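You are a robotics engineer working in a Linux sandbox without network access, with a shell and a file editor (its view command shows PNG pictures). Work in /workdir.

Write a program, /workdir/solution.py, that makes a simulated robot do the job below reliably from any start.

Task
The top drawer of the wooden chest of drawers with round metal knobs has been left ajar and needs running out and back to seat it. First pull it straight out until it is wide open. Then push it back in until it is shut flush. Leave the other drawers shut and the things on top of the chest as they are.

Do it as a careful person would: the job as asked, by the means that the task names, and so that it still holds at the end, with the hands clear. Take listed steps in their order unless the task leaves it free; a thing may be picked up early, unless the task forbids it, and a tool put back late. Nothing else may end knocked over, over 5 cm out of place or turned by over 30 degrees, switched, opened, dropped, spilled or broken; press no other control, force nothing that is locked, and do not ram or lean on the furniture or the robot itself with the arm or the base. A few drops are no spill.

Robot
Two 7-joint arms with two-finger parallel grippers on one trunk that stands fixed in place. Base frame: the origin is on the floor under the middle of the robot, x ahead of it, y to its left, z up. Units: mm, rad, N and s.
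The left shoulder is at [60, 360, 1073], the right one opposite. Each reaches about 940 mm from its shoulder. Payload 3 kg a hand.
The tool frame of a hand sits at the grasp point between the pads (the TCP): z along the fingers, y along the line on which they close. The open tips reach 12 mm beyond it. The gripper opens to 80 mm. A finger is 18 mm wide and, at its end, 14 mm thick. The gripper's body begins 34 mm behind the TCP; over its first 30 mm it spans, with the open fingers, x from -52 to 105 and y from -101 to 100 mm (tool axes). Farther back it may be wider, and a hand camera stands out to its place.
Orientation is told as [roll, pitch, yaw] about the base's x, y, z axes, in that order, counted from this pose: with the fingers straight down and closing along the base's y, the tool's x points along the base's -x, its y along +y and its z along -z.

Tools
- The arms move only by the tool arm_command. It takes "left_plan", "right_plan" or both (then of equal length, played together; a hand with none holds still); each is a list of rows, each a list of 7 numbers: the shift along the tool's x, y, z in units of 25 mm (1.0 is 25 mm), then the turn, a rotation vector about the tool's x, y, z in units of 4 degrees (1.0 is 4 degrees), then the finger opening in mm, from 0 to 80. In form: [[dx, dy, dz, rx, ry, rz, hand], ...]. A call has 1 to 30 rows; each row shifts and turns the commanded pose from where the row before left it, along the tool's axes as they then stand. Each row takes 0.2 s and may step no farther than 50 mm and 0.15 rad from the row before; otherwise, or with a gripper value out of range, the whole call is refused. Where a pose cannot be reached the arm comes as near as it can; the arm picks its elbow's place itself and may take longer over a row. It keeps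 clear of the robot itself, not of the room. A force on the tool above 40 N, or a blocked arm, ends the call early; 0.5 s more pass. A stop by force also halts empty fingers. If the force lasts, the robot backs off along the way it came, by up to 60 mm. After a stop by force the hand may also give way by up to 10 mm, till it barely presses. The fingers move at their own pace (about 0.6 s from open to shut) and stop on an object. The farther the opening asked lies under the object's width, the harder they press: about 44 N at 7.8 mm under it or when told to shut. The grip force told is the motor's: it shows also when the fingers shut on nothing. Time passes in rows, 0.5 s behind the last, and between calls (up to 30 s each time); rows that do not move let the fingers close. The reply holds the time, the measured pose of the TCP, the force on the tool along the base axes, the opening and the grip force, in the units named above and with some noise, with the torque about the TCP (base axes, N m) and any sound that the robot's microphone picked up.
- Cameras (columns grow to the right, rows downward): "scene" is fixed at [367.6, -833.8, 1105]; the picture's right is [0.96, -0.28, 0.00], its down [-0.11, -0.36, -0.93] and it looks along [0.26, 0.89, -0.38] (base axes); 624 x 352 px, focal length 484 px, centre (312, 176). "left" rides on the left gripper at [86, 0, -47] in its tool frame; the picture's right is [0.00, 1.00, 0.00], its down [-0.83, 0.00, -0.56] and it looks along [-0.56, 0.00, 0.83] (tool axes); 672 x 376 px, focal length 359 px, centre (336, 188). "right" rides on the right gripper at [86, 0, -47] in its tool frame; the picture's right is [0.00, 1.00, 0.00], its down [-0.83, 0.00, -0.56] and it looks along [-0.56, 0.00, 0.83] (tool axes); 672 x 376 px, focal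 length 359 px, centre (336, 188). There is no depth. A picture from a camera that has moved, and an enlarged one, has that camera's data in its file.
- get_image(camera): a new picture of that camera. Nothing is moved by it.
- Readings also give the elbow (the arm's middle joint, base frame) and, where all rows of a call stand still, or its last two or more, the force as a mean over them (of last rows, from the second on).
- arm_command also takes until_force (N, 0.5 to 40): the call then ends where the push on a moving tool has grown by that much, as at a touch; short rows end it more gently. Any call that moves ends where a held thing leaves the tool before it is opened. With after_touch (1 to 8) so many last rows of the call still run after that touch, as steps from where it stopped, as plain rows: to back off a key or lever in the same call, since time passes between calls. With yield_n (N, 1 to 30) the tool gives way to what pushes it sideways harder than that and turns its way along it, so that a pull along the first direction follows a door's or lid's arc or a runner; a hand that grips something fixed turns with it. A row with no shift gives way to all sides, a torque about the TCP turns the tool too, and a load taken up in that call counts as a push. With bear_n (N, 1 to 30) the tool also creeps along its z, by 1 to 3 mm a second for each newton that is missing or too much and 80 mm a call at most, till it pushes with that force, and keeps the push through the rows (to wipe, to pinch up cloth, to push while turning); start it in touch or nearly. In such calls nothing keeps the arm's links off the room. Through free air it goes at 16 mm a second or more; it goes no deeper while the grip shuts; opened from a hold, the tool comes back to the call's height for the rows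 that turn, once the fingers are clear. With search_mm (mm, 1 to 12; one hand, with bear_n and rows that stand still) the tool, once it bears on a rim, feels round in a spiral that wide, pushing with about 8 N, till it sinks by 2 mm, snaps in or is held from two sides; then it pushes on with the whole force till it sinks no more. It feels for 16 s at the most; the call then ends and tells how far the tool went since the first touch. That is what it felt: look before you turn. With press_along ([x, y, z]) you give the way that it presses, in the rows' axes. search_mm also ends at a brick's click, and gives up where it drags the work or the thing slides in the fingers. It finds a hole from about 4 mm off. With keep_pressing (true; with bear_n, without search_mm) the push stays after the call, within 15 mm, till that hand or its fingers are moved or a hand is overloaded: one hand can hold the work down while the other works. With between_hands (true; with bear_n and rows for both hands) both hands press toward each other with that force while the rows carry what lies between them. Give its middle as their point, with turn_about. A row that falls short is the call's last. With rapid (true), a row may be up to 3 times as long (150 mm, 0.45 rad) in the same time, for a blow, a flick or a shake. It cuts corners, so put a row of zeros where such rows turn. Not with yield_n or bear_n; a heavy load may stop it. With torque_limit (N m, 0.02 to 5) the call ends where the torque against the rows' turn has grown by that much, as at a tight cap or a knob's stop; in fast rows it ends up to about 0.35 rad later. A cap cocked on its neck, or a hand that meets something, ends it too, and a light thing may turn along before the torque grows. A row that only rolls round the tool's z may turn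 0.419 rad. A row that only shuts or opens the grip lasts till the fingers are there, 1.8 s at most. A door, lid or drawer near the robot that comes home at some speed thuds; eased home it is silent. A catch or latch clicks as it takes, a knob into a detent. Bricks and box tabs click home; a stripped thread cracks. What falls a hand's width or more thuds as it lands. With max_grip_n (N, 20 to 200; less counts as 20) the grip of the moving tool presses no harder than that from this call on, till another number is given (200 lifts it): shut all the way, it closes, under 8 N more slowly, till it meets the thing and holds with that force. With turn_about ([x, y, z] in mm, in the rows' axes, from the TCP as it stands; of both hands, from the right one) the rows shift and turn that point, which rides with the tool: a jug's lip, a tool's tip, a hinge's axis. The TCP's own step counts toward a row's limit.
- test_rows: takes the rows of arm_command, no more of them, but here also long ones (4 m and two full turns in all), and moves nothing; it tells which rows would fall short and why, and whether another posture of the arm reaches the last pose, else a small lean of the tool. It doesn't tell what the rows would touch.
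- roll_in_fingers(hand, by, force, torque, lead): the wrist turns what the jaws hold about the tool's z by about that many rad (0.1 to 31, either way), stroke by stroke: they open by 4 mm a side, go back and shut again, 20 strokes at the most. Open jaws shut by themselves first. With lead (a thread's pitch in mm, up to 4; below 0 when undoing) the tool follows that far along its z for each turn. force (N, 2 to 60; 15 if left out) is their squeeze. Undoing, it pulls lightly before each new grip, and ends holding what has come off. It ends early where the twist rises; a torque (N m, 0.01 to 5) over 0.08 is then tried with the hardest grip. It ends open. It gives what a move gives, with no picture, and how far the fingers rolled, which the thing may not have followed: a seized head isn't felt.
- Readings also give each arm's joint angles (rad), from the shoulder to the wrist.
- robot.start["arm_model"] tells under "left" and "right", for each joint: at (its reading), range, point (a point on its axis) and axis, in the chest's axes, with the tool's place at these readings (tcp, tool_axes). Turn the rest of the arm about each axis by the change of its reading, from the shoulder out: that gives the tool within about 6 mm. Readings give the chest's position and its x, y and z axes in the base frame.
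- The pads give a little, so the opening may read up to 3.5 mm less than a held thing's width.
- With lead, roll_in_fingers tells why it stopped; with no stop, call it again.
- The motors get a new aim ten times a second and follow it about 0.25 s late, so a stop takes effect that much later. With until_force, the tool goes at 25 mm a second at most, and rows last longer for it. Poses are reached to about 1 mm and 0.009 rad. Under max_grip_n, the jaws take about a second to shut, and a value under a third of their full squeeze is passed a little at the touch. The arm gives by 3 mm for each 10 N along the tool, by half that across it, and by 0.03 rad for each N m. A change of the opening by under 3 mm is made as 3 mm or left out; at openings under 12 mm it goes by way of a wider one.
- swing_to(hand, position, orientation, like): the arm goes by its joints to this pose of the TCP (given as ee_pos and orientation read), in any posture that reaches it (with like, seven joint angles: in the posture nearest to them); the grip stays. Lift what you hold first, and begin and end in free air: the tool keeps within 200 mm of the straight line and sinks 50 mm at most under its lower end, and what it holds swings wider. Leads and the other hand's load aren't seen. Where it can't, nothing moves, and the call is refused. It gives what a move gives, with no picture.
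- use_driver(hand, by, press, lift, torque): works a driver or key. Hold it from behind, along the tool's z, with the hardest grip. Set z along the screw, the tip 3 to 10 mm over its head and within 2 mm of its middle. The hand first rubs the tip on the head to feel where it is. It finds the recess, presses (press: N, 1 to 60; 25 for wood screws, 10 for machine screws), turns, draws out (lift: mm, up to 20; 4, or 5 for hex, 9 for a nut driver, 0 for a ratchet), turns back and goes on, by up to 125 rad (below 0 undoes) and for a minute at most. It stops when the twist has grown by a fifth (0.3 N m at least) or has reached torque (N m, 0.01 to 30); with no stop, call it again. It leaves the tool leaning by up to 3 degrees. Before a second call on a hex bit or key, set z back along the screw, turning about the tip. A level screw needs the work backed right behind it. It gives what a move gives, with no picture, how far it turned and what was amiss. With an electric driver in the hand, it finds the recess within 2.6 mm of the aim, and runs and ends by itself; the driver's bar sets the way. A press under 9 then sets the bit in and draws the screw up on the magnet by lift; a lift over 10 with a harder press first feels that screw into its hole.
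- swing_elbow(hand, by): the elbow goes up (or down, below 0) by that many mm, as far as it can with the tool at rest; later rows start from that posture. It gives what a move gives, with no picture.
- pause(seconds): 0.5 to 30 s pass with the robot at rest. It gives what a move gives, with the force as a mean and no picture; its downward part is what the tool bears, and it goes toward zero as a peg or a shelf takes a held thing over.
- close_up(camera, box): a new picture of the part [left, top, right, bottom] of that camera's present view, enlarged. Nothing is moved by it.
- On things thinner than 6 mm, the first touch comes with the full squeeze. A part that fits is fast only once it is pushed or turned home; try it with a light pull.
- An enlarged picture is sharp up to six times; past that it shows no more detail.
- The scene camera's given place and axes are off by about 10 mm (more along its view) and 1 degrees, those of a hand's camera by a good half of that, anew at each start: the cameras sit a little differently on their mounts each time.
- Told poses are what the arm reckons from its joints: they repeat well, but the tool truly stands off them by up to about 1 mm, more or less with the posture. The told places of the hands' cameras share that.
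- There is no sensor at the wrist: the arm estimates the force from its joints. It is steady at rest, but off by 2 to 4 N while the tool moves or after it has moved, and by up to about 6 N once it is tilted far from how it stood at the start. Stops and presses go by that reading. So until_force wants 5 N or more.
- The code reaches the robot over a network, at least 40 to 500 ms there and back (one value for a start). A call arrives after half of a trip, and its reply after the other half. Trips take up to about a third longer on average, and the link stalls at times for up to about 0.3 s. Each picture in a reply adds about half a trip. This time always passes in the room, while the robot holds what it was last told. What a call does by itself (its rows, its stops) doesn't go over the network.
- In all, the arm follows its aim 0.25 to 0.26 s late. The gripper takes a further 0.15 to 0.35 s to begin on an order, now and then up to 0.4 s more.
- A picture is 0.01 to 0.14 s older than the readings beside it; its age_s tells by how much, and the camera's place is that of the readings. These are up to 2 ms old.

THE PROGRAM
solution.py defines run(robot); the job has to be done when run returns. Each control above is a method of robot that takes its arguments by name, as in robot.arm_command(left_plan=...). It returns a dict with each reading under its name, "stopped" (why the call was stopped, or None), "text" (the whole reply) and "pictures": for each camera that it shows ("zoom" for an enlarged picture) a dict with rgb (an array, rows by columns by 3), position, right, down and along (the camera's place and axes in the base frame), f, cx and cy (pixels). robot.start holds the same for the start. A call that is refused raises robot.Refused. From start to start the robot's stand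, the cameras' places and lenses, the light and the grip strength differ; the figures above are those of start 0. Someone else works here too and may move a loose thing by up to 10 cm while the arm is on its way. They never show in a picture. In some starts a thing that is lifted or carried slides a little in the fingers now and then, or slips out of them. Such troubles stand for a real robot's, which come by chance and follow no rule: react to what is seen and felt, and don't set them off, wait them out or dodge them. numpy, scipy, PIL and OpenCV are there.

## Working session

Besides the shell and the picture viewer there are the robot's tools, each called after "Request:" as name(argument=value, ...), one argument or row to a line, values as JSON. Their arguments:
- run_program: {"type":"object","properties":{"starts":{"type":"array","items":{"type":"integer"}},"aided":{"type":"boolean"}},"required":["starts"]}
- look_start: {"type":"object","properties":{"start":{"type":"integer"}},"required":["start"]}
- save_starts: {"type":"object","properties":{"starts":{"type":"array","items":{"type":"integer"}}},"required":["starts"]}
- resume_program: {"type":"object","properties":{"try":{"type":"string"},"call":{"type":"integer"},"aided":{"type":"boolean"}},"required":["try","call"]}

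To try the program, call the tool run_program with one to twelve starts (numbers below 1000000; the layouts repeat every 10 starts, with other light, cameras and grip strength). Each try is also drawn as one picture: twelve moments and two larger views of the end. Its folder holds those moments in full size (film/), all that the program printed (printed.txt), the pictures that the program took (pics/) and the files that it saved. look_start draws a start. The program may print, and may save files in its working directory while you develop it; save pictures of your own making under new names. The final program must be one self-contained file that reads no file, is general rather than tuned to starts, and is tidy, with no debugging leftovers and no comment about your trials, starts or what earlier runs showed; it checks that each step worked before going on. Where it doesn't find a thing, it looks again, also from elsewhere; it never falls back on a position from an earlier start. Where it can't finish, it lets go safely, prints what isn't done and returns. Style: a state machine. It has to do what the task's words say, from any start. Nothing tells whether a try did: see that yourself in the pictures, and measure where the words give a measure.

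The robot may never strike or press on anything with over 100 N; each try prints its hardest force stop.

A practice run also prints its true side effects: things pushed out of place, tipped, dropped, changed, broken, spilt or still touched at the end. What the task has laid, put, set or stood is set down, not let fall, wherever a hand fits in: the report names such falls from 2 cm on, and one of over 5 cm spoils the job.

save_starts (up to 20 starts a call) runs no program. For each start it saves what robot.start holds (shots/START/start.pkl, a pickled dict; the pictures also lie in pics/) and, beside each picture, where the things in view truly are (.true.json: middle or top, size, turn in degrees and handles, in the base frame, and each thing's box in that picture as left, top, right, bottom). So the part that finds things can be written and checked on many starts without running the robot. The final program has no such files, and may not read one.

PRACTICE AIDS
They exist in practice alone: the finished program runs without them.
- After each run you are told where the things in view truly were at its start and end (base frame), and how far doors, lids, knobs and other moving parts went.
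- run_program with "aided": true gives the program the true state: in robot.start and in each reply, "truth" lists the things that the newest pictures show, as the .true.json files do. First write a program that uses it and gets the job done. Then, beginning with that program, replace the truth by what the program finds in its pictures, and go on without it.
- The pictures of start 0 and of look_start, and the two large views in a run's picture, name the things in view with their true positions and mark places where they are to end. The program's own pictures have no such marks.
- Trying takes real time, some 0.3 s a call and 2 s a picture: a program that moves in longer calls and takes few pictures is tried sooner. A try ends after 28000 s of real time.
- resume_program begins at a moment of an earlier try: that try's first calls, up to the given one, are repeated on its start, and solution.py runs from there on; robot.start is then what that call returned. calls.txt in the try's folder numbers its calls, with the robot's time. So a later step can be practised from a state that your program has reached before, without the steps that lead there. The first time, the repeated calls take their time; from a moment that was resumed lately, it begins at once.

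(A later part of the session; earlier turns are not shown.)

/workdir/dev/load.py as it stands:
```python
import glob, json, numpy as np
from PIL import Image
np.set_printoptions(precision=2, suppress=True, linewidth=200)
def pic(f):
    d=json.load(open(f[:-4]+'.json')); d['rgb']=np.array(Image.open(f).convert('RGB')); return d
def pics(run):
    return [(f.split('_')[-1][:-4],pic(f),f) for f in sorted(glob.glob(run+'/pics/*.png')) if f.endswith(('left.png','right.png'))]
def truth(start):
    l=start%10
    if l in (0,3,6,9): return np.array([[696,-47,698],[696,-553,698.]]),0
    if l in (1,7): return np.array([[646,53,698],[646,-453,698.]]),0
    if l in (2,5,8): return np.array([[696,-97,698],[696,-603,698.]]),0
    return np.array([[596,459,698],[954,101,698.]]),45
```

View /tmp/one.png

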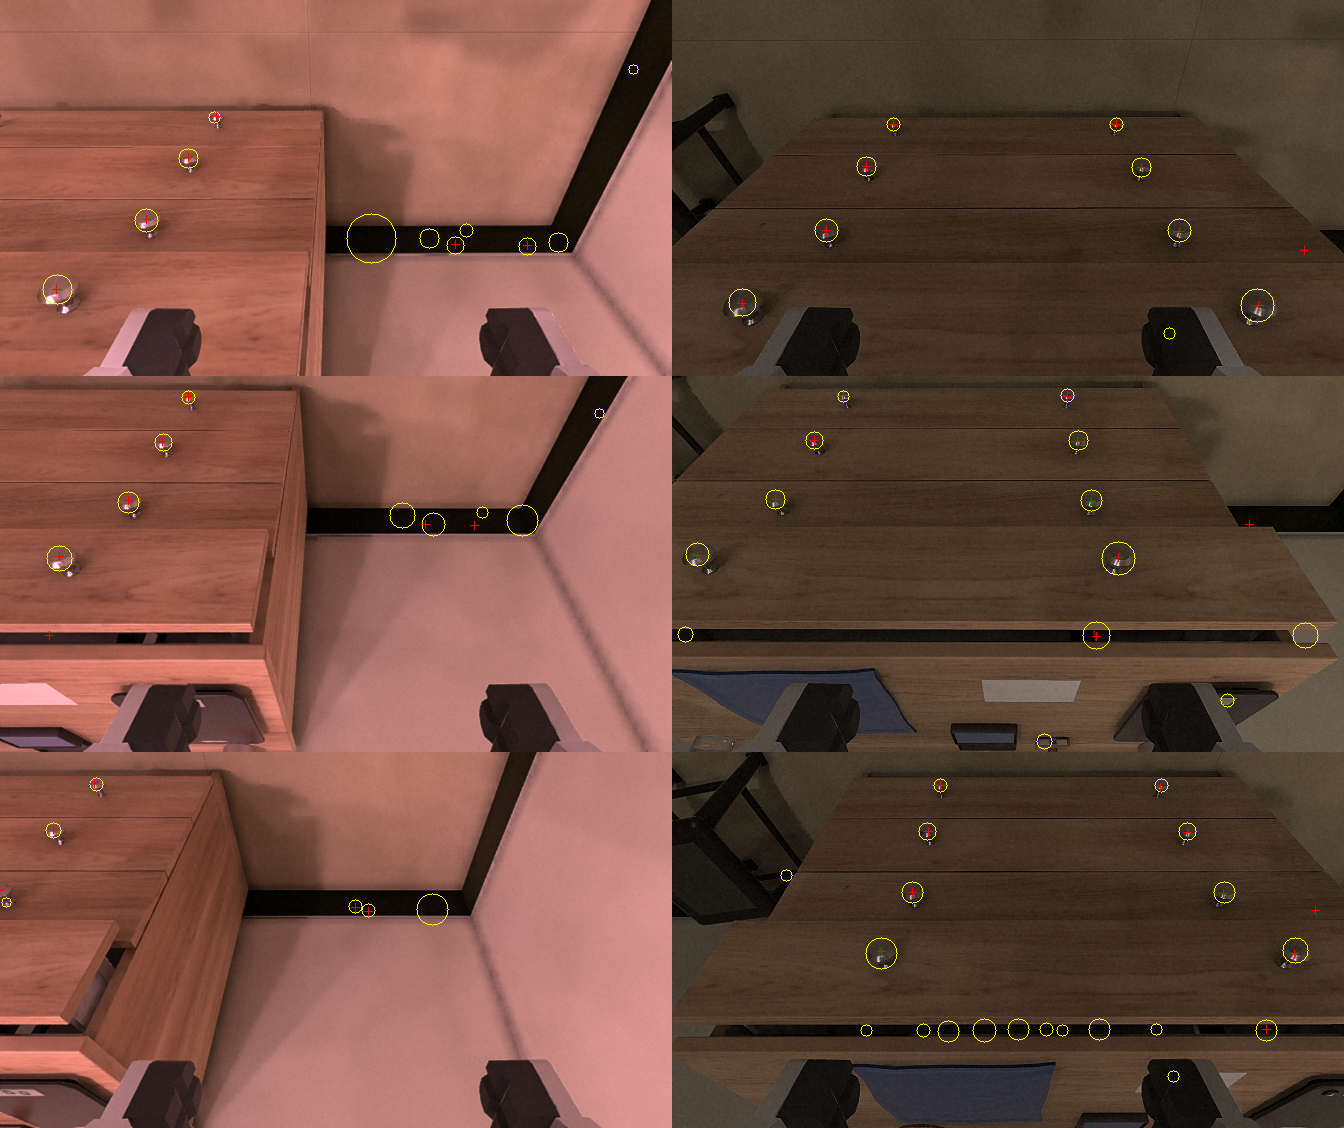

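```bash
cd /workdir; cat -n dev/v4.py
```

```text
     1	"""Runs the ajar top drawer of a chest all the way out, then back in until it is flush.
     2	
     3	The hand cameras find the chest by its columns of metal knobs. One hand grips a
     4	knob of the top drawer behind its rim and pulls until the drawer stands against
     5	its end stop. It then grips the rim and pushes until the drawer is home; a last
     6	look measures that it is flush.
     7	
     8	Lengths are in mm and forces in N, in the base frame. A pose is (position, axes).
     9	"""
    10	
    11	import itertools
    12	from dataclasses import dataclass, replace
    13	from enum import Enum, auto
    14	
    15	import cv2
    16	import numpy as np
    17	from scipy.optimize import least_squares
    18	from scipy.spatial.transform import Rotation
    19	
    20	HANDS = ("left", "right")
    21	MIRROR = {"left": 1, "right": -1}
    22	SHOULDER = np.array([60.0, 360.0, 1073.0])
    23	UP = np.array([0.0, 0.0, 1.0])
    24	FINGERS_DOWN = np.diag([-1.0, 1.0, -1.0])
    25	OPEN, SHUT = 80, 0
    26	
    27	# Places and headings (degrees) of the left hand; the right hand mirrors them.
    28	PARK = ((450, 450, 950), 0)
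    29	LOOKOUTS = (((470, 230, 960), 0), PARK, ((430, 480, 950), 40), ((480, 270, 1000), -30), ((380, 540, 950), 75))
    30	LOOK_TILT = 15
    31	
    32	# The tilt keeps the gripper's body off the drawer front, the lean keeps the wrist off its limits.
    33	GRASP_TILT, GRASP_LEAN = 45, 30
    34	BEST_SIDE_OFFSET = 300
    35	ARM_REACH = 880
    36	ROOM_TO_OPEN = 360
    37	ELBOW_LIFT, MOST_ELBOW_LIFTS = 50, 5
    38	TRIES_PER_STAND = 2
    39	SWING_HEIGHTS = (340, 380, 300)
    40	
    41	# Where the fingers' edges sit behind the knob's rim, as a height above its axis in radii.
    42	BEST_SEAT, SEAT_TOLERANCE = 0.36, 0.08
    43	LOWEST_SEAT, HIGHEST_SEAT = 0.2, 0.6
    44	FINGER_EDGE = 8
    45	FEEL_FOR_FRONT = 18
    46	MOST_GRASPS = 10
    47	
    48	# Close looks, as the wrist's roll (degrees) and the knob's place in the tool frame.
    49	SIGHTING_LOOKS = ((0, (-70, 0, 90)), (-60, (0, 0, 140)), (0, (40, 0, 100)), (0, (-35, 0, 50)),
    50	                  (-30, (-20, 0, 110)), (0, (0, 40, 120)), (0, (0, -40, 120)))
    51	MEASURING_LOOKS = ((0, (40, 0, 100)), (0, (50, 0, 130)), (0, (40, 40, 110)), (0, (40, -40, 110)))
    52	
    53	STROKE, STROKE_STEP = 50, 2.5
    54	TOUCH_FORCE = 6
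    55	END_STOP_FORCE = 8
    56	HARDEST_FORCE = 35
    57	SIDE_FORCE_ALLOWED = np.array([8.0, 8.0, 0.0])
    58	SIDE_GIVE = 0.15
    59	TRIAL_STEP, TRIAL_TRAVEL = 1.5, 5
    60	LEAST_TRAVEL = 50
    61	LONGEST_TRAVEL = 700
    62	FLUSH = 4
    63	
    64	
    65	class Trouble(Exception):
    66	    """The job cannot go on."""
    67	
    68	
    69	# ---------------------------------------------------------------------- geometry
    70	
    71	def unit(vector):
    72	    return vector / np.linalg.norm(vector, axis=-1, keepdims=True)
    73	
    74	
    75	def mirrored(hand, place):
    76	    return np.asarray(place, float) * [1, MIRROR[hand], 1]
    77	
    78	
    79	def tool_axes(heading, tilt, lean=0.0, roll=0.0):
    80	    """Fingers tilted from straight down toward a heading (rad), then leaning about it (degrees)."""
    81	    turn = Rotation.from_euler("ZXY", [heading, -np.radians(lean), -np.radians(tilt)])
    82	    return turn.as_matrix() @ FINGERS_DOWN @ Rotation.from_euler("z", roll, degrees=True).as_matrix()
    83	
    84	
    85	def lookout_pose(hand, lookout):
    86	    place, heading = lookout
    87	    return mirrored(hand, place), tool_axes(np.radians(heading) * MIRROR[hand], LOOK_TILT)
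    88	
    89	
    90	def gap_between(start, goal):
    91	    """The distance and the angle between two poses."""
    92	    return np.linalg.norm(goal[0] - start[0]), Rotation.from_matrix(start[1].T @ goal[1]).magnitude()
    93	
    94	
    95	def rows_between(start, goal, count, opening):
    96	    """Command rows that lead straight from one pose to another."""
    97	    turn = Rotation.from_matrix(start[1].T @ goal[1]).as_rotvec() / count
    98	    shift = start[1].T @ (goal[0] - start[0]) / count
    99	    return [np.r_[Rotation.from_rotvec(-turn * i).apply(shift) / 25, np.degrees(turn) / 4, opening].tolist()
   100	            for i in range(count)]
   101	
   102	
   103	def meeting_point(origins, rays):
   104	    across = np.eye(3) - rays[:, :, None] * rays[:, None, :]
   105	    return np.linalg.solve(across.sum(axis=0), np.einsum("nij,nj->i", across, origins))
   106	
   107	
   108	@dataclass
   109	class Chest:
   110	    """The chest's front as two columns of knobs; row 0 belongs to the top drawer."""
   111	
   112	    origin: np.ndarray
   113	    heading: float
   114	    spacing: float
   115	    opening: float
   116	    heights: np.ndarray
   117	    diameter: float
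   118	
   119	    @property
   120	    def out(self):
   121	        return -np.array([np.cos(self.heading), np.sin(self.heading), 0.0])
   122	
   123	    @property
   124	    def leftward(self):
   125	        return np.array([-np.sin(self.heading), np.cos(self.heading), 0.0])
   126	
   127	    def knob(self, row, column):
   128	        """The middle of a knob's head; the column is 1 on the left and -1 on the right."""
   129	        middle = np.r_[self.origin, self.heights[row]] + self.out * self.opening * (row == 0)
   130	        return middle + self.leftward * column * self.spacing / 2
   131	
   132	
   133	# ------------------------------------------------------------------------ vision
   134	
   135	class View:
   136	    """A hand camera's picture. Warmth is higher on wood, lit or shaded, than on metal, whatever the colour cast."""
   137	
   138	    def __init__(self, hand, picture):
   139	        self.hand = hand
   140	        self.position = np.array(picture["position"], float)
   141	        self.axes = np.array([picture[key] for key in ("right", "down", "along")], float).T
   142	        self.focal = float(picture["f"])
   143	        self.centre = np.array([picture["cx"], picture["cy"]], float) - 0.5
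   144	        rgb = cv2.GaussianBlur(np.asarray(picture["rgb"], np.float32), (0, 0), 1.0) + 4
   145	        self.warmth = np.log(rgb[..., 0] / rgb[..., 1])
   146	
   147	    def placed(self, mount):
   148	        """The camera's true place and axes, given the shift and turn on its mount."""
   149	        return self.position + self.axes @ mount[:3], self.axes @ Rotation.from_rotvec(mount[3:]).as_matrix()
   150	
   151	    def pixels(self, points, mount):
   152	        position, axes = self.placed(mount)
   153	        local = (points - position) @ axes
   154	        return self.centre + self.focal * local[..., :2] / np.maximum(local[..., 2:], 1.0)
   155	
   156	    def rays(self, pixels):
   157	        return unit(np.c_[(pixels - self.centre) / self.focal, np.ones(len(pixels))]) @ self.axes.T
   158	
   159	
   160	def metal_spots(view):
   161	    """Roundish spots that are greyer than their even surroundings, as (ray, angular size)."""
   162	    coded = np.clip(view.warmth * 200 + 80, 0, 255).astype(np.uint8)
   163	    wood = (cv2.medianBlur(coded, 91).astype(np.float32) - 80) / 200
   164	    grey = (wood - view.warmth > 0.08).astype(np.uint8)
   165	    grey = cv2.morphologyEx(grey, cv2.MORPH_OPEN, np.ones((3, 3), np.uint8))
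   166	    count, labels, stats, _ = cv2.connectedComponentsWithStats(grey)
   167	    height, width = grey.shape
   168	    spots = []
   169	    for label in sorted(range(1, count), key=lambda i: -stats[i, cv2.CC_STAT_AREA]):
   170	        left, top, wide, high, area = stats[label]
   171	        if area < 20 or min(left, top, width - left - wide, height - top - high) < 1:
   172	            continue
   173	        box = np.s_[max(top - 6, 0):top + high + 6, max(left - 6, 0):left + wide + 6]
   174	        inside = (labels[box] == label).astype(np.uint8)
   175	        ring = cv2.dilate(inside, np.ones((11, 11), np.uint8)) > cv2.dilate(inside, np.ones((5, 5), np.uint8))
   176	        around = view.warmth[box][ring]
   177	        if np.mean(np.abs(around - np.median(around)) < 0.06) < 0.7:
   178	            continue
   179	        rows, columns = np.nonzero(inside)
   180	        rays = view.rays(np.c_[columns + box[1].start, rows + box[0].start])
   181	        ray = unit(rays.mean(axis=0))
   182	        minor, major = 4 * np.sqrt(np.abs(np.linalg.eigvalsh(np.cov(rays.T))[1:]))
   183	        is_stem = any(np.linalg.norm(ray - head) < 1.2 * size for head, size in spots)
   184	        if major < 2.5 * minor and not is_stem:
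   185	            spots.append((ray, major))
   186	    return spots
   187	
   188	
   189	def triangulate_knobs(views):
   190	    """Places and diameters of the knob-sized spots on which several views agree."""
   191	    spots = [(index, view.position, *spot) for index, view in enumerate(views) for spot in metal_spots(view)]
   192	    if not spots:
   193	        return []
   194	    source, origins, rays, sizes = map(np.array, zip(*spots))
   195	    too_parallel = np.cos(0.12)
   196	    guesses = []
   197	    for pair in map(list, itertools.combinations(range(len(spots)), 2)):
   198	        if source[pair[0]] == source[pair[1]] or rays[pair[0]] @ rays[pair[1]] > too_parallel:
   199	            continue
   200	        offsets = meeting_point(origins[pair], rays[pair]) - origins
   201	        distances = np.linalg.norm(offsets, axis=1) + 1e-6
   202	        diameters = sizes * distances
   203	        diameter = diameters[pair].mean()
   204	        miss = np.linalg.norm(offsets - rays * distances[:, None], axis=1) / (12 + 0.025 * distances)
   205	        agreement = 1 - miss ** 2 - (np.log(diameters / diameter) / 0.4) ** 2
   206	        if 18 < diameter < 60 and agreement[pair].min() > 0.3:
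   207	            guesses.append((np.maximum(agreement, 0), diameter))
   208	    knobs, unused = [], np.ones(len(spots))
   209	    while guesses:
   210	        agreement, diameter = max(guesses, key=lambda guess: guess[0] @ unused)
   211	        if agreement @ unused < 1.2:
   212	            break
   213	        used = agreement * unused > 0
   214	        unused[used] = 0
   215	        if (rays[used] @ rays[used].T).min() < too_parallel:
   216	            knobs.append((meeting_point(origins[used], rays[used]), diameter))
   217	    return knobs
   218	
   219	
   220	def find_chest(views):
   221	    """A rough model of the chest, if columns of knobs show with the top row standing proud."""
   222	    found = triangulate_knobs(views)
   223	    if not found:
   224	        return None
   225	    knobs, diameters = map(np.array, zip(*found))
   226	    best, best_count = None, 3
   227	    for one, other in itertools.combinations(knobs, 2):
   228	        middle, spacing = (one + other) / 2, np.linalg.norm(one - other)
   229	        if abs(one[2] - other[2]) > 30 or not 150 < spacing < 1000:
   230	            continue
   231	        inward = unit(np.cross(one - other, UP))
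   232	        inward *= np.sign(inward @ middle)
   233	        proud = (middle - knobs) @ inward
   234	        in_column = np.abs(np.abs((knobs - middle) @ np.cross(UP, inward)) - spacing / 2) < 30
   235	        member = in_column & (proud > -30) & (proud < 250)
   236	        heights = []
   237	        for height in sorted(knobs[member, 2], reverse=True):
   238	            if not heights or heights[-1] - height > 60:
   239	                heights.append(height)
   240	        if member.sum() <= best_count or heights[0] < middle[2] + 80:
   241	            continue
   242	        top = member & (knobs[:, 2] > heights[0] - 60)
   243	        opening = proud[top].mean() - np.median(proud[member & ~top])
   244	        if opening > 15:
   245	            best_count = member.sum()
   246	            best = Chest(middle[:2], np.arctan2(inward[1], inward[0]), spacing, opening,
   247	                         np.array(heights), np.median(diameters[member]))
   248	    return best
   249	
   250	
   251	def find_head(view, mount, chest, expected, leeway):
   252	    """The pixel in the middle of a knob's head within leeway of where it is expected, or None.
   253	
   254	    The picture is redrawn as if it looked straight at the knob, with the stem
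   255	    pointing down, and the head's oval outline is matched in that patch.
   256	    """
   257	    offset = expected - view.placed(mount)[0]
   258	    sight = unit(offset)
   259	    facing = -sight @ chest.out
   260	    if facing < 0.25:
   261	        return None
   262	    sideways = unit(np.cross(chest.out + 1e-3 * UP, sight))
   263	    stemward = np.cross(sideways, sight)
   264	    step = chest.diameter / 50
   265	    half, reach = 38, int(leeway / step)
   266	    ticks = np.arange(-half - reach, half + reach + 1) * step
   267	    pixels = view.pixels(expected + ticks[None, :, None] * sideways + ticks[:, None, None] * stemward, mount)
   268	    patch = cv2.remap(view.warmth, pixels.astype(np.float32), None, cv2.INTER_LINEAR, borderValue=np.nan)
   269	    if np.isnan(patch[half + reach, half + reach]):
   270	        return None
   271	    metal = np.nan_to_num(np.clip((np.nanmedian(patch) - patch) / 0.12, 0, 1), nan=0.5).astype(np.float32)
   272	
   273	    down, across = np.mgrid[-half:half + 1, -half:half + 1]
   274	    squash = np.sqrt(0.22 + 0.78 * facing ** 2)
   275	    radius = np.hypot(across, down / squash)
   276	    clear_of_stem = down < 0.75 * radius * squash
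   277	    is_sharp = chest.diameter * view.focal / np.linalg.norm(offset) > 30
   278	    best, best_score = None, 0.45 if is_sharp else 0.3
   279	    for size in range(20, 33):
   280	        inner = clear_of_stem * (radius < size) * (radius > size - 6)
   281	        outer = clear_of_stem * (radius >= size) * (radius < size + 6)
   282	        outline = (inner / inner.sum() - outer / outer.sum()).astype(np.float32)
   283	        _, score, _, (x, y) = cv2.minMaxLoc(cv2.matchTemplate(metal, outline, cv2.TM_CCORR))
   284	        if score > best_score and 0 < min(x, y) and max(x, y) < 2 * reach:
   285	            best, best_score = pixels[y + half, x + half], score
   286	    return best
   287	
   288	
   289	def adjust(chest, mounts, views, leeway):
   290	    """Fits the chest and the cameras' mounts to the knobs in all the views.
   291	
   292	    Returns both, and the (view, row, column) of each sighting that the fit explains.
   293	    """
   294	    sightings = []
   295	    for view, row, column in itertools.product(views, range(len(chest.heights)), (1, -1)):
   296	        knob = chest.knob(row, column)
   297	        pixel = find_head(view, mounts[view.hand], chest, knob, leeway)
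   298	        if pixel is not None:
   299	            noise = 0.6 + 0.6 * view.focal / np.linalg.norm(knob - view.position)
   300	            sightings.append((view, row, column, pixel, noise))
   301	
   302	    def unpack(x):
   303	        fitted = replace(chest, origin=x[12:14], heading=x[14], spacing=x[15], opening=x[16], heights=x[17:])
< truncated lines 305-441 >
...o()
   441	    KNOB_LOST = auto()
   442	    OUT_OF_REACH = auto()
   443	
   444	
   445	class DrawerJob:
   446	    """The state machine: each state's method does its step, checks it and names the next state."""
   447	
   448	    def __init__(self, robot):
   449	        self.arms = Arms(robot)
   450	        self.views = [View(hand, robot.start["pictures"][hand]) for hand in HANDS]
   451	        self.mounts = {hand: np.zeros(6) for hand in HANDS}
   452	        self.chest = None
   453	        self.stands = []
   454	        self.hand = self.column = self.side = None
   455	        self.is_low = False
   456	        self.force_at_rest = np.zeros(3)
   457	        self.running_forces = []
   458	        self.grasps = 0
   459	        self.rim = self.ajar = self.widest = 0.0
   460	        self.pull_is_over = self.was_wide_open = self.is_flush = False
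   461	        self.troubles = []
   462	
   463	    def run(self):
   464	        steps = {State.SURVEY: self.survey, State.TAKE_STAND: self.take_stand, State.SIGHT: self.sight,
   465	                 State.GRASP: self.grasp, State.SEAT: self.seat_fingers, State.PULL: self.pull,
   466	                 State.PUSH: self.push, State.INSPECT: self.inspect, State.WITHDRAW: self.withdraw}
   467	        state = State.SURVEY
   468	        while state is not State.DONE:
   469	            try:
   470	                state = steps[state]()
   471	            except (Trouble, self.arms.robot.Refused) as trouble:
   472	                self.troubles.append(str(trouble))
   473	                state = State.DONE if state is State.WITHDRAW else State.WITHDRAW
   474	        self.report()
   475	
   476	    # States
   477	
   478	    def survey(self):
   479	        """Looks from one lookout after another until the chest's knobs are found."""
   480	        for visited, lookout in enumerate(LOOKOUTS, start=1):
   481	            self.arms.move({hand: lookout_pose(hand, lookout) for hand in HANDS})
   482	            self.views += [self.arms.look(hand) for hand in HANDS]
   483	            chest = find_chest(self.views) if visited > 1 else None
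   484	            if chest is None:
   485	                continue
   486	            chest, mounts, _ = adjust(chest, self.mounts, self.views, leeway=30)
   487	            chest, mounts, sightings = adjust(chest, mounts, self.views, leeway=12)
   488	            if sum(row == 0 for _, row, _ in sightings) >= 3 and len(sightings) >= 8:
   489	                self.chest, self.mounts = chest, mounts
   490	                self.stands = self.rank_stands() * TRIES_PER_STAND
   491	                return State.TAKE_STAND
   492	        raise Trouble("no chest with its top drawer ajar was found")
   493	
   494	    def take_stand(self):
   495	        """Brings a hand before a knob, in a posture from which it can run the drawer out and in."""
   496	        self.rise()
   497	        if not self.stands:
   498	            raise Trouble("no hand can take a knob and run the drawer all the way")
   499	        self.hand = None
   500	        self.arms.move({hand: lookout_pose(hand, PARK) for hand in HANDS})
   501	        self.hand, self.column, self.side = self.stands.pop(0)
   502	        knob, out = self.knob(), self.chest.out
   503	        for height in SWING_HEIGHTS:
   504	            self.arms.move({self.hand: (knob + out * 150 + UP * height, tool_axes(self.chest.heading, LOOK_TILT))})
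   505	            self.views.append(self.arms.look(self.hand))
   506	            self.is_low = True
   507	            if self.arms.swing(self.hand, (knob + out * 180 + UP * 40, self.grasp_axes()), self.low_elbow_posture()):
   508	                return State.SIGHT if self.stroke_is_in_reach() else State.TAKE_STAND
   509	        return State.TAKE_STAND
   510	
   511	    def sight(self):
   512	        """Pins the knob down, and the camera on its mount, by close looks from several sides."""
   513	        close_views = []
   514	        for look in SIGHTING_LOOKS:
   515	            close_views.append(self.look_at_knob(*look))
   516	            self.chest, self.mounts, sightings = adjust(self.chest, self.mounts, self.views + close_views, leeway=12)
   517	            if sum((view, 0, self.column) in sightings for view in close_views) >= 4:
   518	                self.ajar = self.widest = self.chest.opening
   519	                return State.GRASP if self.stroke_is_in_reach() else State.TAKE_STAND
   520	        return State.TAKE_STAND
   521	
   522	    def grasp(self):
   523	        """Closes on the rim of the knob's head. Held this low, the hand passes under the chest's top."""
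   524	        if self.grasps == MOST_GRASPS:
   525	            raise Trouble("the drawer could not be run any farther by its knob")
   526	        self.grasps += 1
   527	        self.let_go()
   528	        self.arms.move({self.hand: (self.knob() + self.chest.out * 35, self.grasp_axes())})
   529	        self.grip_at(0)
   530	        self.rim = self.arms.width(self.hand)
   531	        if not 0.75 < self.rim / self.chest.diameter < 1.4:
   532	            return State.INSPECT
   533	        return State.PUSH if self.pull_is_over else State.SEAT
   534	
   535	    def seat_fingers(self):
   536	        """Grips higher, so that the fingers' edges lie behind the rim and a pull cannot strip them off."""
   537	        height = FINGER_EDGE + BEST_SEAT * self.rim / 2
   538	        for _ in range(4):
   539	            self.grip_at(height)
   540	            if abs(BEST_SEAT - self.seat()) < SEAT_TOLERANCE:
   541	                return State.PULL
   542	            height += (BEST_SEAT - self.seat()) * self.rim / 2
   543	        return State.INSPECT
   544	
   545	    def pull(self):
   546	        """Pulls the drawer straight out to its end stop."""
   547	        ending = self.run_drawer(self.chest.out)
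   548	        if ending is Ending.KNOB_LOST or self.chest.opening < self.ajar + LEAST_TRAVEL:
   549	            print("The knob slipped or the drawer stuck; taking a new hold.")
   550	            return State.INSPECT
   551	        self.pull_is_over, self.running_forces = True, []
   552	        self.widest = self.chest.opening
   553	        self.was_wide_open = ending is Ending.END_STOP
   554	        if not self.was_wide_open:
   555	            self.troubles.append(f"the arm could not follow the drawer beyond {self.widest:.0f} mm")
   556	        return State.GRASP
   557	
   558	    def push(self):
   559	        """Eases the drawer in and presses it home."""
   560	        self.run_drawer(-self.chest.out)
   561	        return State.INSPECT
   562	
   563	    def inspect(self):
   564	        """Lets go and measures where the drawer stands."""
   565	        self.let_go()
   566	        for look in MEASURING_LOOKS:
   567	            opening = measure_opening(self.look_at_knob(*look), self.mounts[self.hand], self.chest, self.column)
   568	            if opening is not None:
   569	                self.chest.opening = opening
   570	                self.is_flush = self.pull_is_over and opening < FLUSH
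   571	                return State.WITHDRAW if self.is_flush else State.GRASP
   572	        raise Trouble("the knob could not be found again")
   573	
   574	    def withdraw(self):
   575	        """Leaves the hand open and clear of the chest."""
   576	        self.rise()
   577	        return State.DONE
   578	
   579	    def report(self):
   580	        if self.was_wide_open:
   581	            print(f"The top drawer was pulled out to its end stop, about {self.widest:.0f} mm.")
   582	        else:
   583	            print("Not done: the top drawer was not pulled wide open.")
   584	        if self.is_flush:
   585	            print(f"It is shut, {self.chest.opening:+.1f} mm from the plane of the other drawers as measured.")
   586	        else:
   587	            print("Not done: the top drawer was not seen shut flush.")
   588	        for trouble in self.troubles:
   589	            print(f"Trouble: {trouble}.")
   590	
   591	    # Placing the hand
   592	
   593	    def knob(self):
   594	        return self.chest.knob(0, self.column)
   595	
   596	    def grasp_axes(self, roll=0):
   597	        return tool_axes(self.chest.heading, GRASP_TILT, GRASP_LEAN * self.side, roll * self.side)
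   598	
   599	    def rank_stands(self):
   600	        """Each (hand, column, side of the shoulder on which the knob runs), the handiest first."""
   601	        stands = []
   602	        for hand, column in itertools.product(HANDS, (1, -1)):
   603	            offset = self.chest.knob(0, column) - mirrored(hand, SHOULDER)
   604	            aside = offset @ self.chest.leftward
   605	            overreach = max(0.0, np.linalg.norm(offset) - ARM_REACH)
   606	            if overreach < 100:
   607	                cost = abs(abs(aside) - BEST_SIDE_OFFSET) + 10 * overreach
   608	                stands.append((cost, hand, column, 1 if aside > 0 else -1))
   609	        return [stand[1:] for stand in sorted(stands)]
   610	
   611	    def low_elbow_posture(self):
   612	        """Joint angles with the elbow lowered on the knob's side, so that the wrist can tilt forward.
   613	
   614	        The forearm is rolled so that its bulge passes over the robot's stand.
   615	        """
   616	        inward = -self.side * MIRROR[self.hand]
   617	        shoulder = 1.8 * inward - float(self.chest.heading) * MIRROR[self.hand]
   618	        return [shoulder, 1.2, -0.95 * inward, 2.3, -0.55 * inward, 0.15, 1.42 * inward]
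   619	
   620	    def stroke_is_in_reach(self):
   621	        openings = (self.chest.opening, ROOM_TO_OPEN, -FEEL_FOR_FRONT)
   622	        places = [replace(self.chest, opening=opening).knob(0, self.column) for opening in openings]
   623	        return self.arms.can_follow(self.hand, [(place, self.grasp_axes()) for place in places])
   624	
   625	    def look_at_knob(self, roll, place_in_tool):
   626	        axes = self.grasp_axes(roll)
   627	        self.arms.move({self.hand: (self.knob() - axes @ place_in_tool, axes)})
   628	        return self.arms.look(self.hand)
   629	
   630	    def grip_at(self, height):
   631	        """Sets the open fingertips against the front, so far above the knob's axis, and shuts them."""
   632	        self.let_go()
   633	        axes, out = self.grasp_axes(), self.chest.out
   634	        upward = unit(out * (out @ axes[:, 2]) - axes[:, 2])
   635	        self.arms.move({self.hand: (self.knob() + upward * height, axes)})
   636	        self.force_at_rest = self.arms.force(self.hand)
   637	        self.arms.shift(self.hand, -out * FEEL_FOR_FRONT, 2, OPEN, until_force=TOUCH_FORCE)
   638	        self.arms.set_fingers(self.hand, SHUT)
   639	
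   640	    def seat(self):
   641	        """How high the fingers sit on the knob's head, told by the chord that they span."""
   642	        return np.sqrt(max(0.0, 1 - (self.arms.width(self.hand) / self.rim) ** 2))
   643	
   644	    def holds_knob(self):
   645	        return self.seat() < HIGHEST_SEAT and (self.pull_is_over or self.seat() > LOWEST_SEAT)
   646	
   647	    def let_go(self):
   648	        if self.arms.width(self.hand) < OPEN - 5:
   649	            self.arms.set_fingers(self.hand, OPEN)
   650	        if self.arms.width(self.hand) < 1.5 * self.chest.diameter:
   651	            raise Trouble("the fingers do not open")
   652	
   653	    def rise(self):
   654	        """Takes a hand that is down at the drawer back from it and up."""
   655	        if self.is_low:
   656	            self.let_go()
   657	            position, axes = self.arms.pose(self.hand)
   658	            clear = position + self.chest.out * max(0.0, 60 - (position - self.knob()) @ self.chest.out)
   659	            self.arms.move({self.hand: (clear, axes)})
   660	            above = np.r_[clear[:2], self.knob()[2] + 240] + self.chest.out * 40
   661	            self.arms.move({self.hand: (above, tool_axes(self.chest.heading, LOOK_TILT))})
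   662	            self.is_low = False
   663	
   664	    # Running the drawer
   665	
   666	    def run_drawer(self, way):
   667	        """Runs the held drawer along a direction as far as it goes, and tells what ended that.
   668	
   669	        A stop by force proves no end stop, so the drawer is tried again after each.
   670	        """
   671	        origin, running = self.arms.position(self.hand), False
   672	        while self.advance(origin, way) < LONGEST_TRAVEL:
   673	            ending = None if running else self.try_drawer(way)
   674	            if ending is not None:
   675	                return ending
   676	            self.running_forces.append(self.resistance(way))
   677	            start = self.arms.position(self.hand)
   678	            running = self.drag(way * STROKE + self.relief(way), STROKE_STEP, until_force=TOUCH_FORCE)
   679	            running = running and self.advance(start, way) > 0.8 * STROKE
   680	            if not self.holds_knob():
   681	                return Ending.KNOB_LOST
   682	        return Ending.OUT_OF_REACH
   683	
   684	    def try_drawer(self, way):
   685	        """Loads the drawer little by little. Gives None once it runs, else what holds it up."""
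   686	        limit = min(max(self.running_forces, default=HARDEST_FORCE) + END_STOP_FORCE, HARDEST_FORCE)
   687	        start = self.arms.position(self.hand)
   688	        for _ in range(20):
   689	            self.drag(way * TRIAL_STEP, TRIAL_STEP)
   690	            if self.advance(start, way) > TRIAL_TRAVEL and self.holds_knob():
   691	                return None
   692	            if self.resistance(way) > limit or self.arms.was_stopped_by("passed its limit"):
   693	                return Ending.END_STOP
   694	            if not self.holds_knob():
   695	                return Ending.KNOB_LOST
   696	        return Ending.OUT_OF_REACH
   697	
   698	    def drag(self, by, step, **guards):
   699	        """Shifts the gripping hand and keeps track of the drawer's opening."""
   700	        start = self.arms.position(self.hand)
   701	        ran_to_end = self.arms.shift(self.hand, by, step, SHUT, **guards)
   702	        self.chest.opening += self.advance(start, self.chest.out)
   703	        return ran_to_end
   704	
   705	    def advance(self, start, way):
   706	        return (self.arms.position(self.hand) - start) @ way
   707	
   708	    def resistance(self, way):
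   709	        return -(self.arms.force(self.hand) - self.force_at_rest) @ way
   710	
   711	    def relief(self, way):
   712	        """A small shift that gives way to side forces, above all vertical ones, which unseat the fingers."""
   713	        aside = self.arms.force(self.hand) - self.force_at_rest + self.resistance(way) * way
   714	        return (aside - np.clip(aside, -SIDE_FORCE_ALLOWED, SIDE_FORCE_ALLOWED)) * SIDE_GIVE
   715	
   716	
   717	def run(robot):
   718	    DrawerJob(robot).run()
```

```bash
cd /workdir; cat dev/t_replay.py; cat dev/t_one.py; cat dev/trace.py; ls runs | tail -5
```

```text
import sys,time; sys.path.insert(0,'dev')
from load import *
import cv2, importlib
from multiprocessing import Pool
S=importlib.import_module(sys.argv[1]); mode=sys.argv[2]
cv2.setNumThreads(1)
def spoil(p,g):
    if g is None: return p
    gain,sat,blur,noise,rng=g
    x=p['rgb'].astype(np.float32)
    m=x.mean(2,keepdims=True); x=(m+(x-m)*sat)*gain
    if blur>0.2: x=cv2.GaussianBlur(x,(0,0),blur)
    x=x+rng.normal(0,noise,x.shape)
    return dict(p,rgb=np.clip(x,0,255).astype(np.uint8))
def one(d):
    st=int(d.split('start')[1]); P=pics(d); rng=np.random.default_rng(st+1000*int(sys.argv[3]) if len(sys.argv)>3 else st)
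    G={h:None if mode=='plain' else (np.exp(rng.normal(0,0.12,3)+rng.uniform(-0.5,0.3)),rng.uniform(0.8,1.1),rng.uniform(0,1.2),rng.uniform(0,3),rng) for h in ('left','right')}
    V=[S.View(h,spoil(p,G[h])) for h,p,f in P]
    knobs,hd=truth(st); t=time.time()
    mounts={h:np.zeros(6) for h in ('left','right')}
    n=6; ok=False
    chest=S.find_chest(V[:n])
    if chest is None: return st,'NO CHEST',[len(S.metal_spots(v)) for v in V[:6]]
    chest,mounts,_=S.adjust(chest,mounts,V[:n],30); chest,mounts,si=S.adjust(chest,mounts,V[:n],12)
    top=sum(r==0 for _,r,_ in si)
    if top<3 or len(si)<8: return st,'FEW',top,len(si)
    e0=np.linalg.norm(chest.knob(0,1)-knobs[0])
    if len(V)!=12 or st==88: return st,'survey',round(e0,1),top,len(si),round(time.time()-t,1)
    close=[];cnt=0
    for v in V[7:11]:
        close.append(v); chest,mounts,si2=S.adjust(chest,mounts,V[:7]+close,12)
    cnt=sum((v,0,1) in si2 for v in close)
    e=chest.knob(0,1)-knobs[0]; op=chest.opening
    chest.opening=0.0; m=S.measure_opening(V[11],mounts[V[11].hand],chest,1)
    return st,'full',round(e0,1),top,len(si),cnt,float(round(e@chest.out,1)),float(round(e@chest.leftward,1)),float(round(e[2],1)),None if m is None else float(round(m,1))
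if __name__=='__main__':
    runs={}
    for d in sorted(glob.glob('runs/0[123]*_start*')):
        n=len(glob.glob(d+'/pics/*left.png')+glob.glob(d+'/pics/*right.png')); st=int(d.split('start')[1]); r=int(d[5:8])
        if r in (22,27,28,29,30) or r<13 or n<6: continue
        if st not in runs or n==12: runs[st]=d
    with Pool(2) as pool: R=pool.map(one,list(runs.values()))
    F=[r for r in R if r[1]=='full']; Sv=[r for r in R if r[1] in('full','survey')]
    print(len(R),'runs; bad:',[r for r in R if r[1] not in ('full','survey')])
    print('survey err max',max(r[2] for r in Sv),'min top',min(r[3] for r in Sv),'min sightings',min(r[4] for r in Sv),[r for r in R if r[1]=='survey'])
    A=np.array([[np.nan if x is None else x for x in r[5:]] for r in F]); print('close count<4:',[(r[0],r[5]) for r in F if r[5]<4]); print('out,left,z,flush: min',np.nanmin(A,0)[1:],'max',np.nanmax(A,0)[1:],'sd',np.nanstd(A,0)[1:],'none',[r[0] for r in F if r[-1] is None])
import sys; sys.path.insert(0,'dev')
st=int(sys.argv[1]); seed=int(sys.argv[2]); sys.argv=['x','v4','spoil']
from t_replay import *
runs={}
for d in sorted(glob.glob('runs/0[123]*_start%d'%st)):
    n=len(glob.glob(d+'/pics/*left.png')+glob.glob(d+'/pics/*right.png')); r=int(d[5:8])
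    if r in (22,27,28,29,30) or r<13 or n<6: continue
    if st not in runs or n==12: runs[st]=d
P=pics(runs[st]); rng=np.random.default_rng(st+1000*seed)
G={h:(np.exp(rng.normal(0,0.12,3)+rng.uniform(-0.5,0.3)),rng.uniform(0.8,1.1),rng.uniform(0,1.2),rng.uniform(0,3),rng) for h in ('left','right')}
print({h:(g[0],np.round(g[1:4],2)) for h,g in G.items()})
Q=[spoil(p,G[h]) for h,p,f in P]; V=[S.View(h,q) for (h,p,f),q in zip(P,Q)][:6]
K=S.triangulate_knobs(V)
for k,dm in K: print(k,round(dm))
print(S.find_chest(V))
ims=[]
for v,q in zip(V,Q):
    im=q['rgb'][...,::-1].copy()
    for ray,size in S.metal_spots(v):
        c=v.pixels(v.position+ray*500,np.zeros(6)); cv2.circle(im,tuple(int(x) for x in c),int(size*v.focal/2)+3,(0,255,255),1)
    for k,dm in K:
        c=v.pixels(k,np.zeros(6)); cv2.drawMarker(im,tuple(int(np.clip(x,-99,999)) for x in c),(0,0,255),0,8)
    ims.append(im)
cv2.imwrite('/tmp/one.png',np.vstack([np.hstack(ims[i:i+2]) for i in (0,2,4)]))


import re
_log = open("log.txt", "w")
def _wrap(cls, name, show):
    f = getattr(cls, name)
    def g(self, *a, **k):
        r = f(self, *a, **k)
        print(name, show(self, a, k, r), file=_log, flush=True)
        return r
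    setattr(cls, name, g)
np.set_printoptions(precision=1, suppress=True, linewidth=200)
def _true(s):
    for t in s.arms.reading.get("truth") or []:
        if t["name"] == "top chest drawer":
            d = s.arms.position(s.hand) - np.array(t["handles"]); d = d[np.linalg.norm(d, axis=1).argmin()]
            return f"TRUE {t['now']} out {d @ s.chest.out:.1f} up {np.linalg.norm(d - s.chest.out * (d @ s.chest.out)):.1f}"
    return ""
for _n in ("survey", "take_stand", "sight", "grasp", "seat_fingers", "pull", "push", "inspect", "withdraw"):
    _wrap(DrawerJob, _n, lambda s, a, k, r: f"-> {r.name} t={s.arms.reading['time_s']} knob={s.chest.knob(0, s.column or 1)} hd={np.degrees(s.chest.heading):.2f} open={s.chest.opening:.1f} d={s.chest.diameter:.1f} {s.hand} {s.column} rest={s.force_at_rest} grip={s.arms.reading.get(str(s.hand)+'_gripper_force')} q={s.arms.reading.get(str(s.hand)+'_joint angles')}")
_wrap(DrawerJob, "try_drawer", lambda s, a, k, r: f"limit={min(35, max(s.running_forces, default=35) + END_STOP_FORCE):.1f} res={s.resistance(a[0]):.1f} {r} open={s.chest.opening:.1f}")
_wrap(DrawerJob, "grip_at", lambda s, a, k, r: f"{a[0]:.1f} out={(s.arms.position(s.hand) - s.knob()) @ s.chest.out:.1f} w={s.arms.width(s.hand)} {_true(s)}")
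_wrap(DrawerJob, "drag", lambda s, a, k, r: f"{np.linalg.norm(a[0]):.0f} {s.arms.position(s.hand)} F={s.arms.force(s.hand) - s.force_at_rest} w={s.arms.width(s.hand)} {_true(s)} {(s.arms.reading['stopped'] or '')[:90]} {re.findall('heard.*', s.arms.reading['text']) or ''}")
_wrap(Arms, "lift_elbow", lambda s, a, k, r: f"{s.position(a[0])} F={s.force(a[0])} w={s.width(a[0])} q={s.reading[a[0]+'_joint angles']} {s.reading['text'][:300]!r}")
032_start89
032_start90
032_start92
032_start93
032_start95
```

```bash
cd /workdir; sed -n 300,445p dev/v4.py; cat dev/load.py
```

```text
            sightings.append((view, row, column, pixel, noise))

    def unpack(x):
        fitted = replace(chest, origin=x[12:14], heading=x[14], spacing=x[15], opening=x[16], heights=x[17:])
        return fitted, {"left": x[:6], "right": x[6:12]}

    def misses(x):
        fitted, placed = unpack(x)
        return np.reshape([(view.pixels(fitted.knob(row, column), placed[view.hand]) - pixel) / noise
                           for view, row, column, pixel, noise in sightings], (-1, 2))

    start = np.r_[mounts["left"], mounts["right"], chest.origin, chest.heading, chest.spacing,
                  chest.opening, chest.heights]
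    usual = np.r_[np.zeros(12), start[12:]]
    spread = np.r_[([6.0] * 3 + [0.012] * 3) * 2, 40, 40, 0.1, 40, 40, [40] * len(chest.heights)]
    x = least_squares(lambda x: np.r_[misses(x).ravel(), (x - usual) / spread], start,
                      x_scale=spread, loss="soft_l1").x
    explained = [sighting[:3] for sighting, miss in zip(sightings, misses(x)) if np.linalg.norm(miss) < 2.5]
    return *unpack(x), explained


def measure_opening(view, mount, chest, column):
    """How far the top drawer stands open, from a slanting look at its knob, or None."""
    expected = chest.knob(0, column)
    pixel = find_head(view, mount, chest, expected, leeway=45)
    if pixel is None:
        return None
    changes = np.arange(-80, 80, 0.25)
    misses = np.linalg.norm(view.pixels(expected + chest.out * changes[:, None], mount) - pixel, axis=1)
    return chest.opening + changes[misses.argmin()] if misses.min() < 12 else None


# -------------------------------------------------------------------------- arms

class Arms:
    """The robot's controls, with the newest readings kept at hand."""

    def __init__(self, robot):
        self.robot = robot
        self.reading = robot.start
        self.elbow_lifts = 0

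    def pose(self, hand):
        turn = Rotation.from_euler("xyz", self.reading[f"{hand}_orientation"]).as_matrix()
        return self.position(hand), turn @ FINGERS_DOWN

    def position(self, hand):
        return np.array(self.reading[f"{hand}_ee_pos"], float)

    def force(self, hand):
        return np.array(self.reading[f"{hand}_force"], float)

    def width(self, hand):
        return self.reading[f"{hand}_grip_width"]

    def was_stopped_by(self, words):
        return words in (self.reading["stopped"] or "")

    def is_at(self, hand, goal, within):
        distance, angle = gap_between(self.pose(hand), goal)
        return distance < within and angle < 0.08

    def look(self, hand):
        return View(hand, self.robot.get_image(camera=hand)["pictures"][hand])

    def play(self, plans, **guards):
        """Plays each hand's rows and tells whether they ran to their end."""
        for first in range(0, max(map(len, plans.values())), 30):
            part = {f"{hand}_plan": rows[first:first + 30] for hand, rows in plans.items()}
            self.reading = self.robot.arm_command(**part, **guards)
            if self.reading["stopped"]:
                if self.was_stopped_by("robot's body"):
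                    self.lift_elbow("left" if self.was_stopped_by("left hand") else "right")
                return False
        return True

    def lift_elbow(self, hand):
        """Frees an arm that has come against the robot's own body."""
        self.elbow_lifts += 1
        if self.elbow_lifts > MOST_ELBOW_LIFTS:
            raise Trouble("the arm keeps meeting the robot's body")
        self.reading = self.robot.swing_elbow(hand=hand, by=ELBOW_LIFT)

    def travel(self, goals, **guards):
        """Leads open hands straight to their poses and lets them come to rest."""
        gaps = np.array([gap_between(self.pose(hand), goal) for hand, goal in goals.items()])
        count = int((gaps / [30, 0.1]).max()) + 1
        return self.play({hand: rows_between(self.pose(hand), goal, count, OPEN) + [[0] * 6 + [OPEN]]
                          for hand, goal in goals.items()}, **guards)

    def move(self, goals):
        """Travels through free air; after a stop it feels its way once more."""
        if not self.travel(goals) and not self.travel(goals, until_force=10):
            raise Trouble("something is in the arm's way")

    def swing(self, hand, goal, posture):
        """Goes by the joints to a pose in a posture like the given one; tells whether it arrived."""
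        orientation = Rotation.from_matrix(goal[1] @ FINGERS_DOWN).as_euler("xyz")
        try:
            self.reading = self.robot.swing_to(hand=hand, position=goal[0].tolist(),
                                               orientation=orientation.tolist(), like=posture)
        except self.robot.Refused:
            return False
        return self.is_at(hand, goal, within=15)

    def can_follow(self, hand, poses):
        legs = zip([self.pose(hand), *poses], poses)
        rows = [row for start, goal in legs for row in rows_between(start, goal, 30 // len(poses), OPEN)]
        return "fall short" not in self.robot.test_rows(**{f"{hand}_plan": rows})["text"]

    def set_fingers(self, hand, opening):
        for _ in range(2):
            if self.play({hand: [[0] * 6 + [opening]]}):
                return

    def shift(self, hand, by, step, opening, **guards):
        """Shifts a hand in rows of so many mm; tells whether it ran to the end."""
        position, axes = self.pose(hand)
        count = max(1, round(np.linalg.norm(by) / step))
        return self.play({hand: rows_between((position, axes), (position + by, axes), count, opening)}, **guards)


# --------------------------------------------------------------------------- job

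class State(Enum):
    SURVEY = auto()
    TAKE_STAND = auto()
    SIGHT = auto()
    GRASP = auto()
    SEAT = auto()
    PULL = auto()
    PUSH = auto()
    INSPECT = auto()
    WITHDRAW = auto()
    DONE = auto()


class Ending(Enum):
    """Why the drawer stopped running."""

    END_STOP = auto()
    KNOB_LOST = auto()
    OUT_OF_REACH = auto()


class DrawerJob:
import glob, json, numpy as np
from PIL import Image
np.set_printoptions(precision=2, suppress=True, linewidth=200)
def pic(f):
    d=json.load(open(f[:-4]+'.json')); d['rgb']=np.array(Image.open(f).convert('RGB')); return d
def pics(run):
    return [(f.split('_')[-1][:-4],pic(f),f) for f in sorted(glob.glob(run+'/pics/*.png')) if f.endswith(('left.png','right.png'))]
def truth(start):
    l=start%10
    if l in (0,3,6,9): return np.array([[696,-47,698],[696,-553,698.]]),0
    if l in (1,7): return np.array([[646,53,698],[646,-453,698.]]),0
    if l in (2,5,8): return np.array([[696,-97,698],[696,-603,698.]]),0
    return np.array([[596,459,698],[954,101,698.]]),45
```

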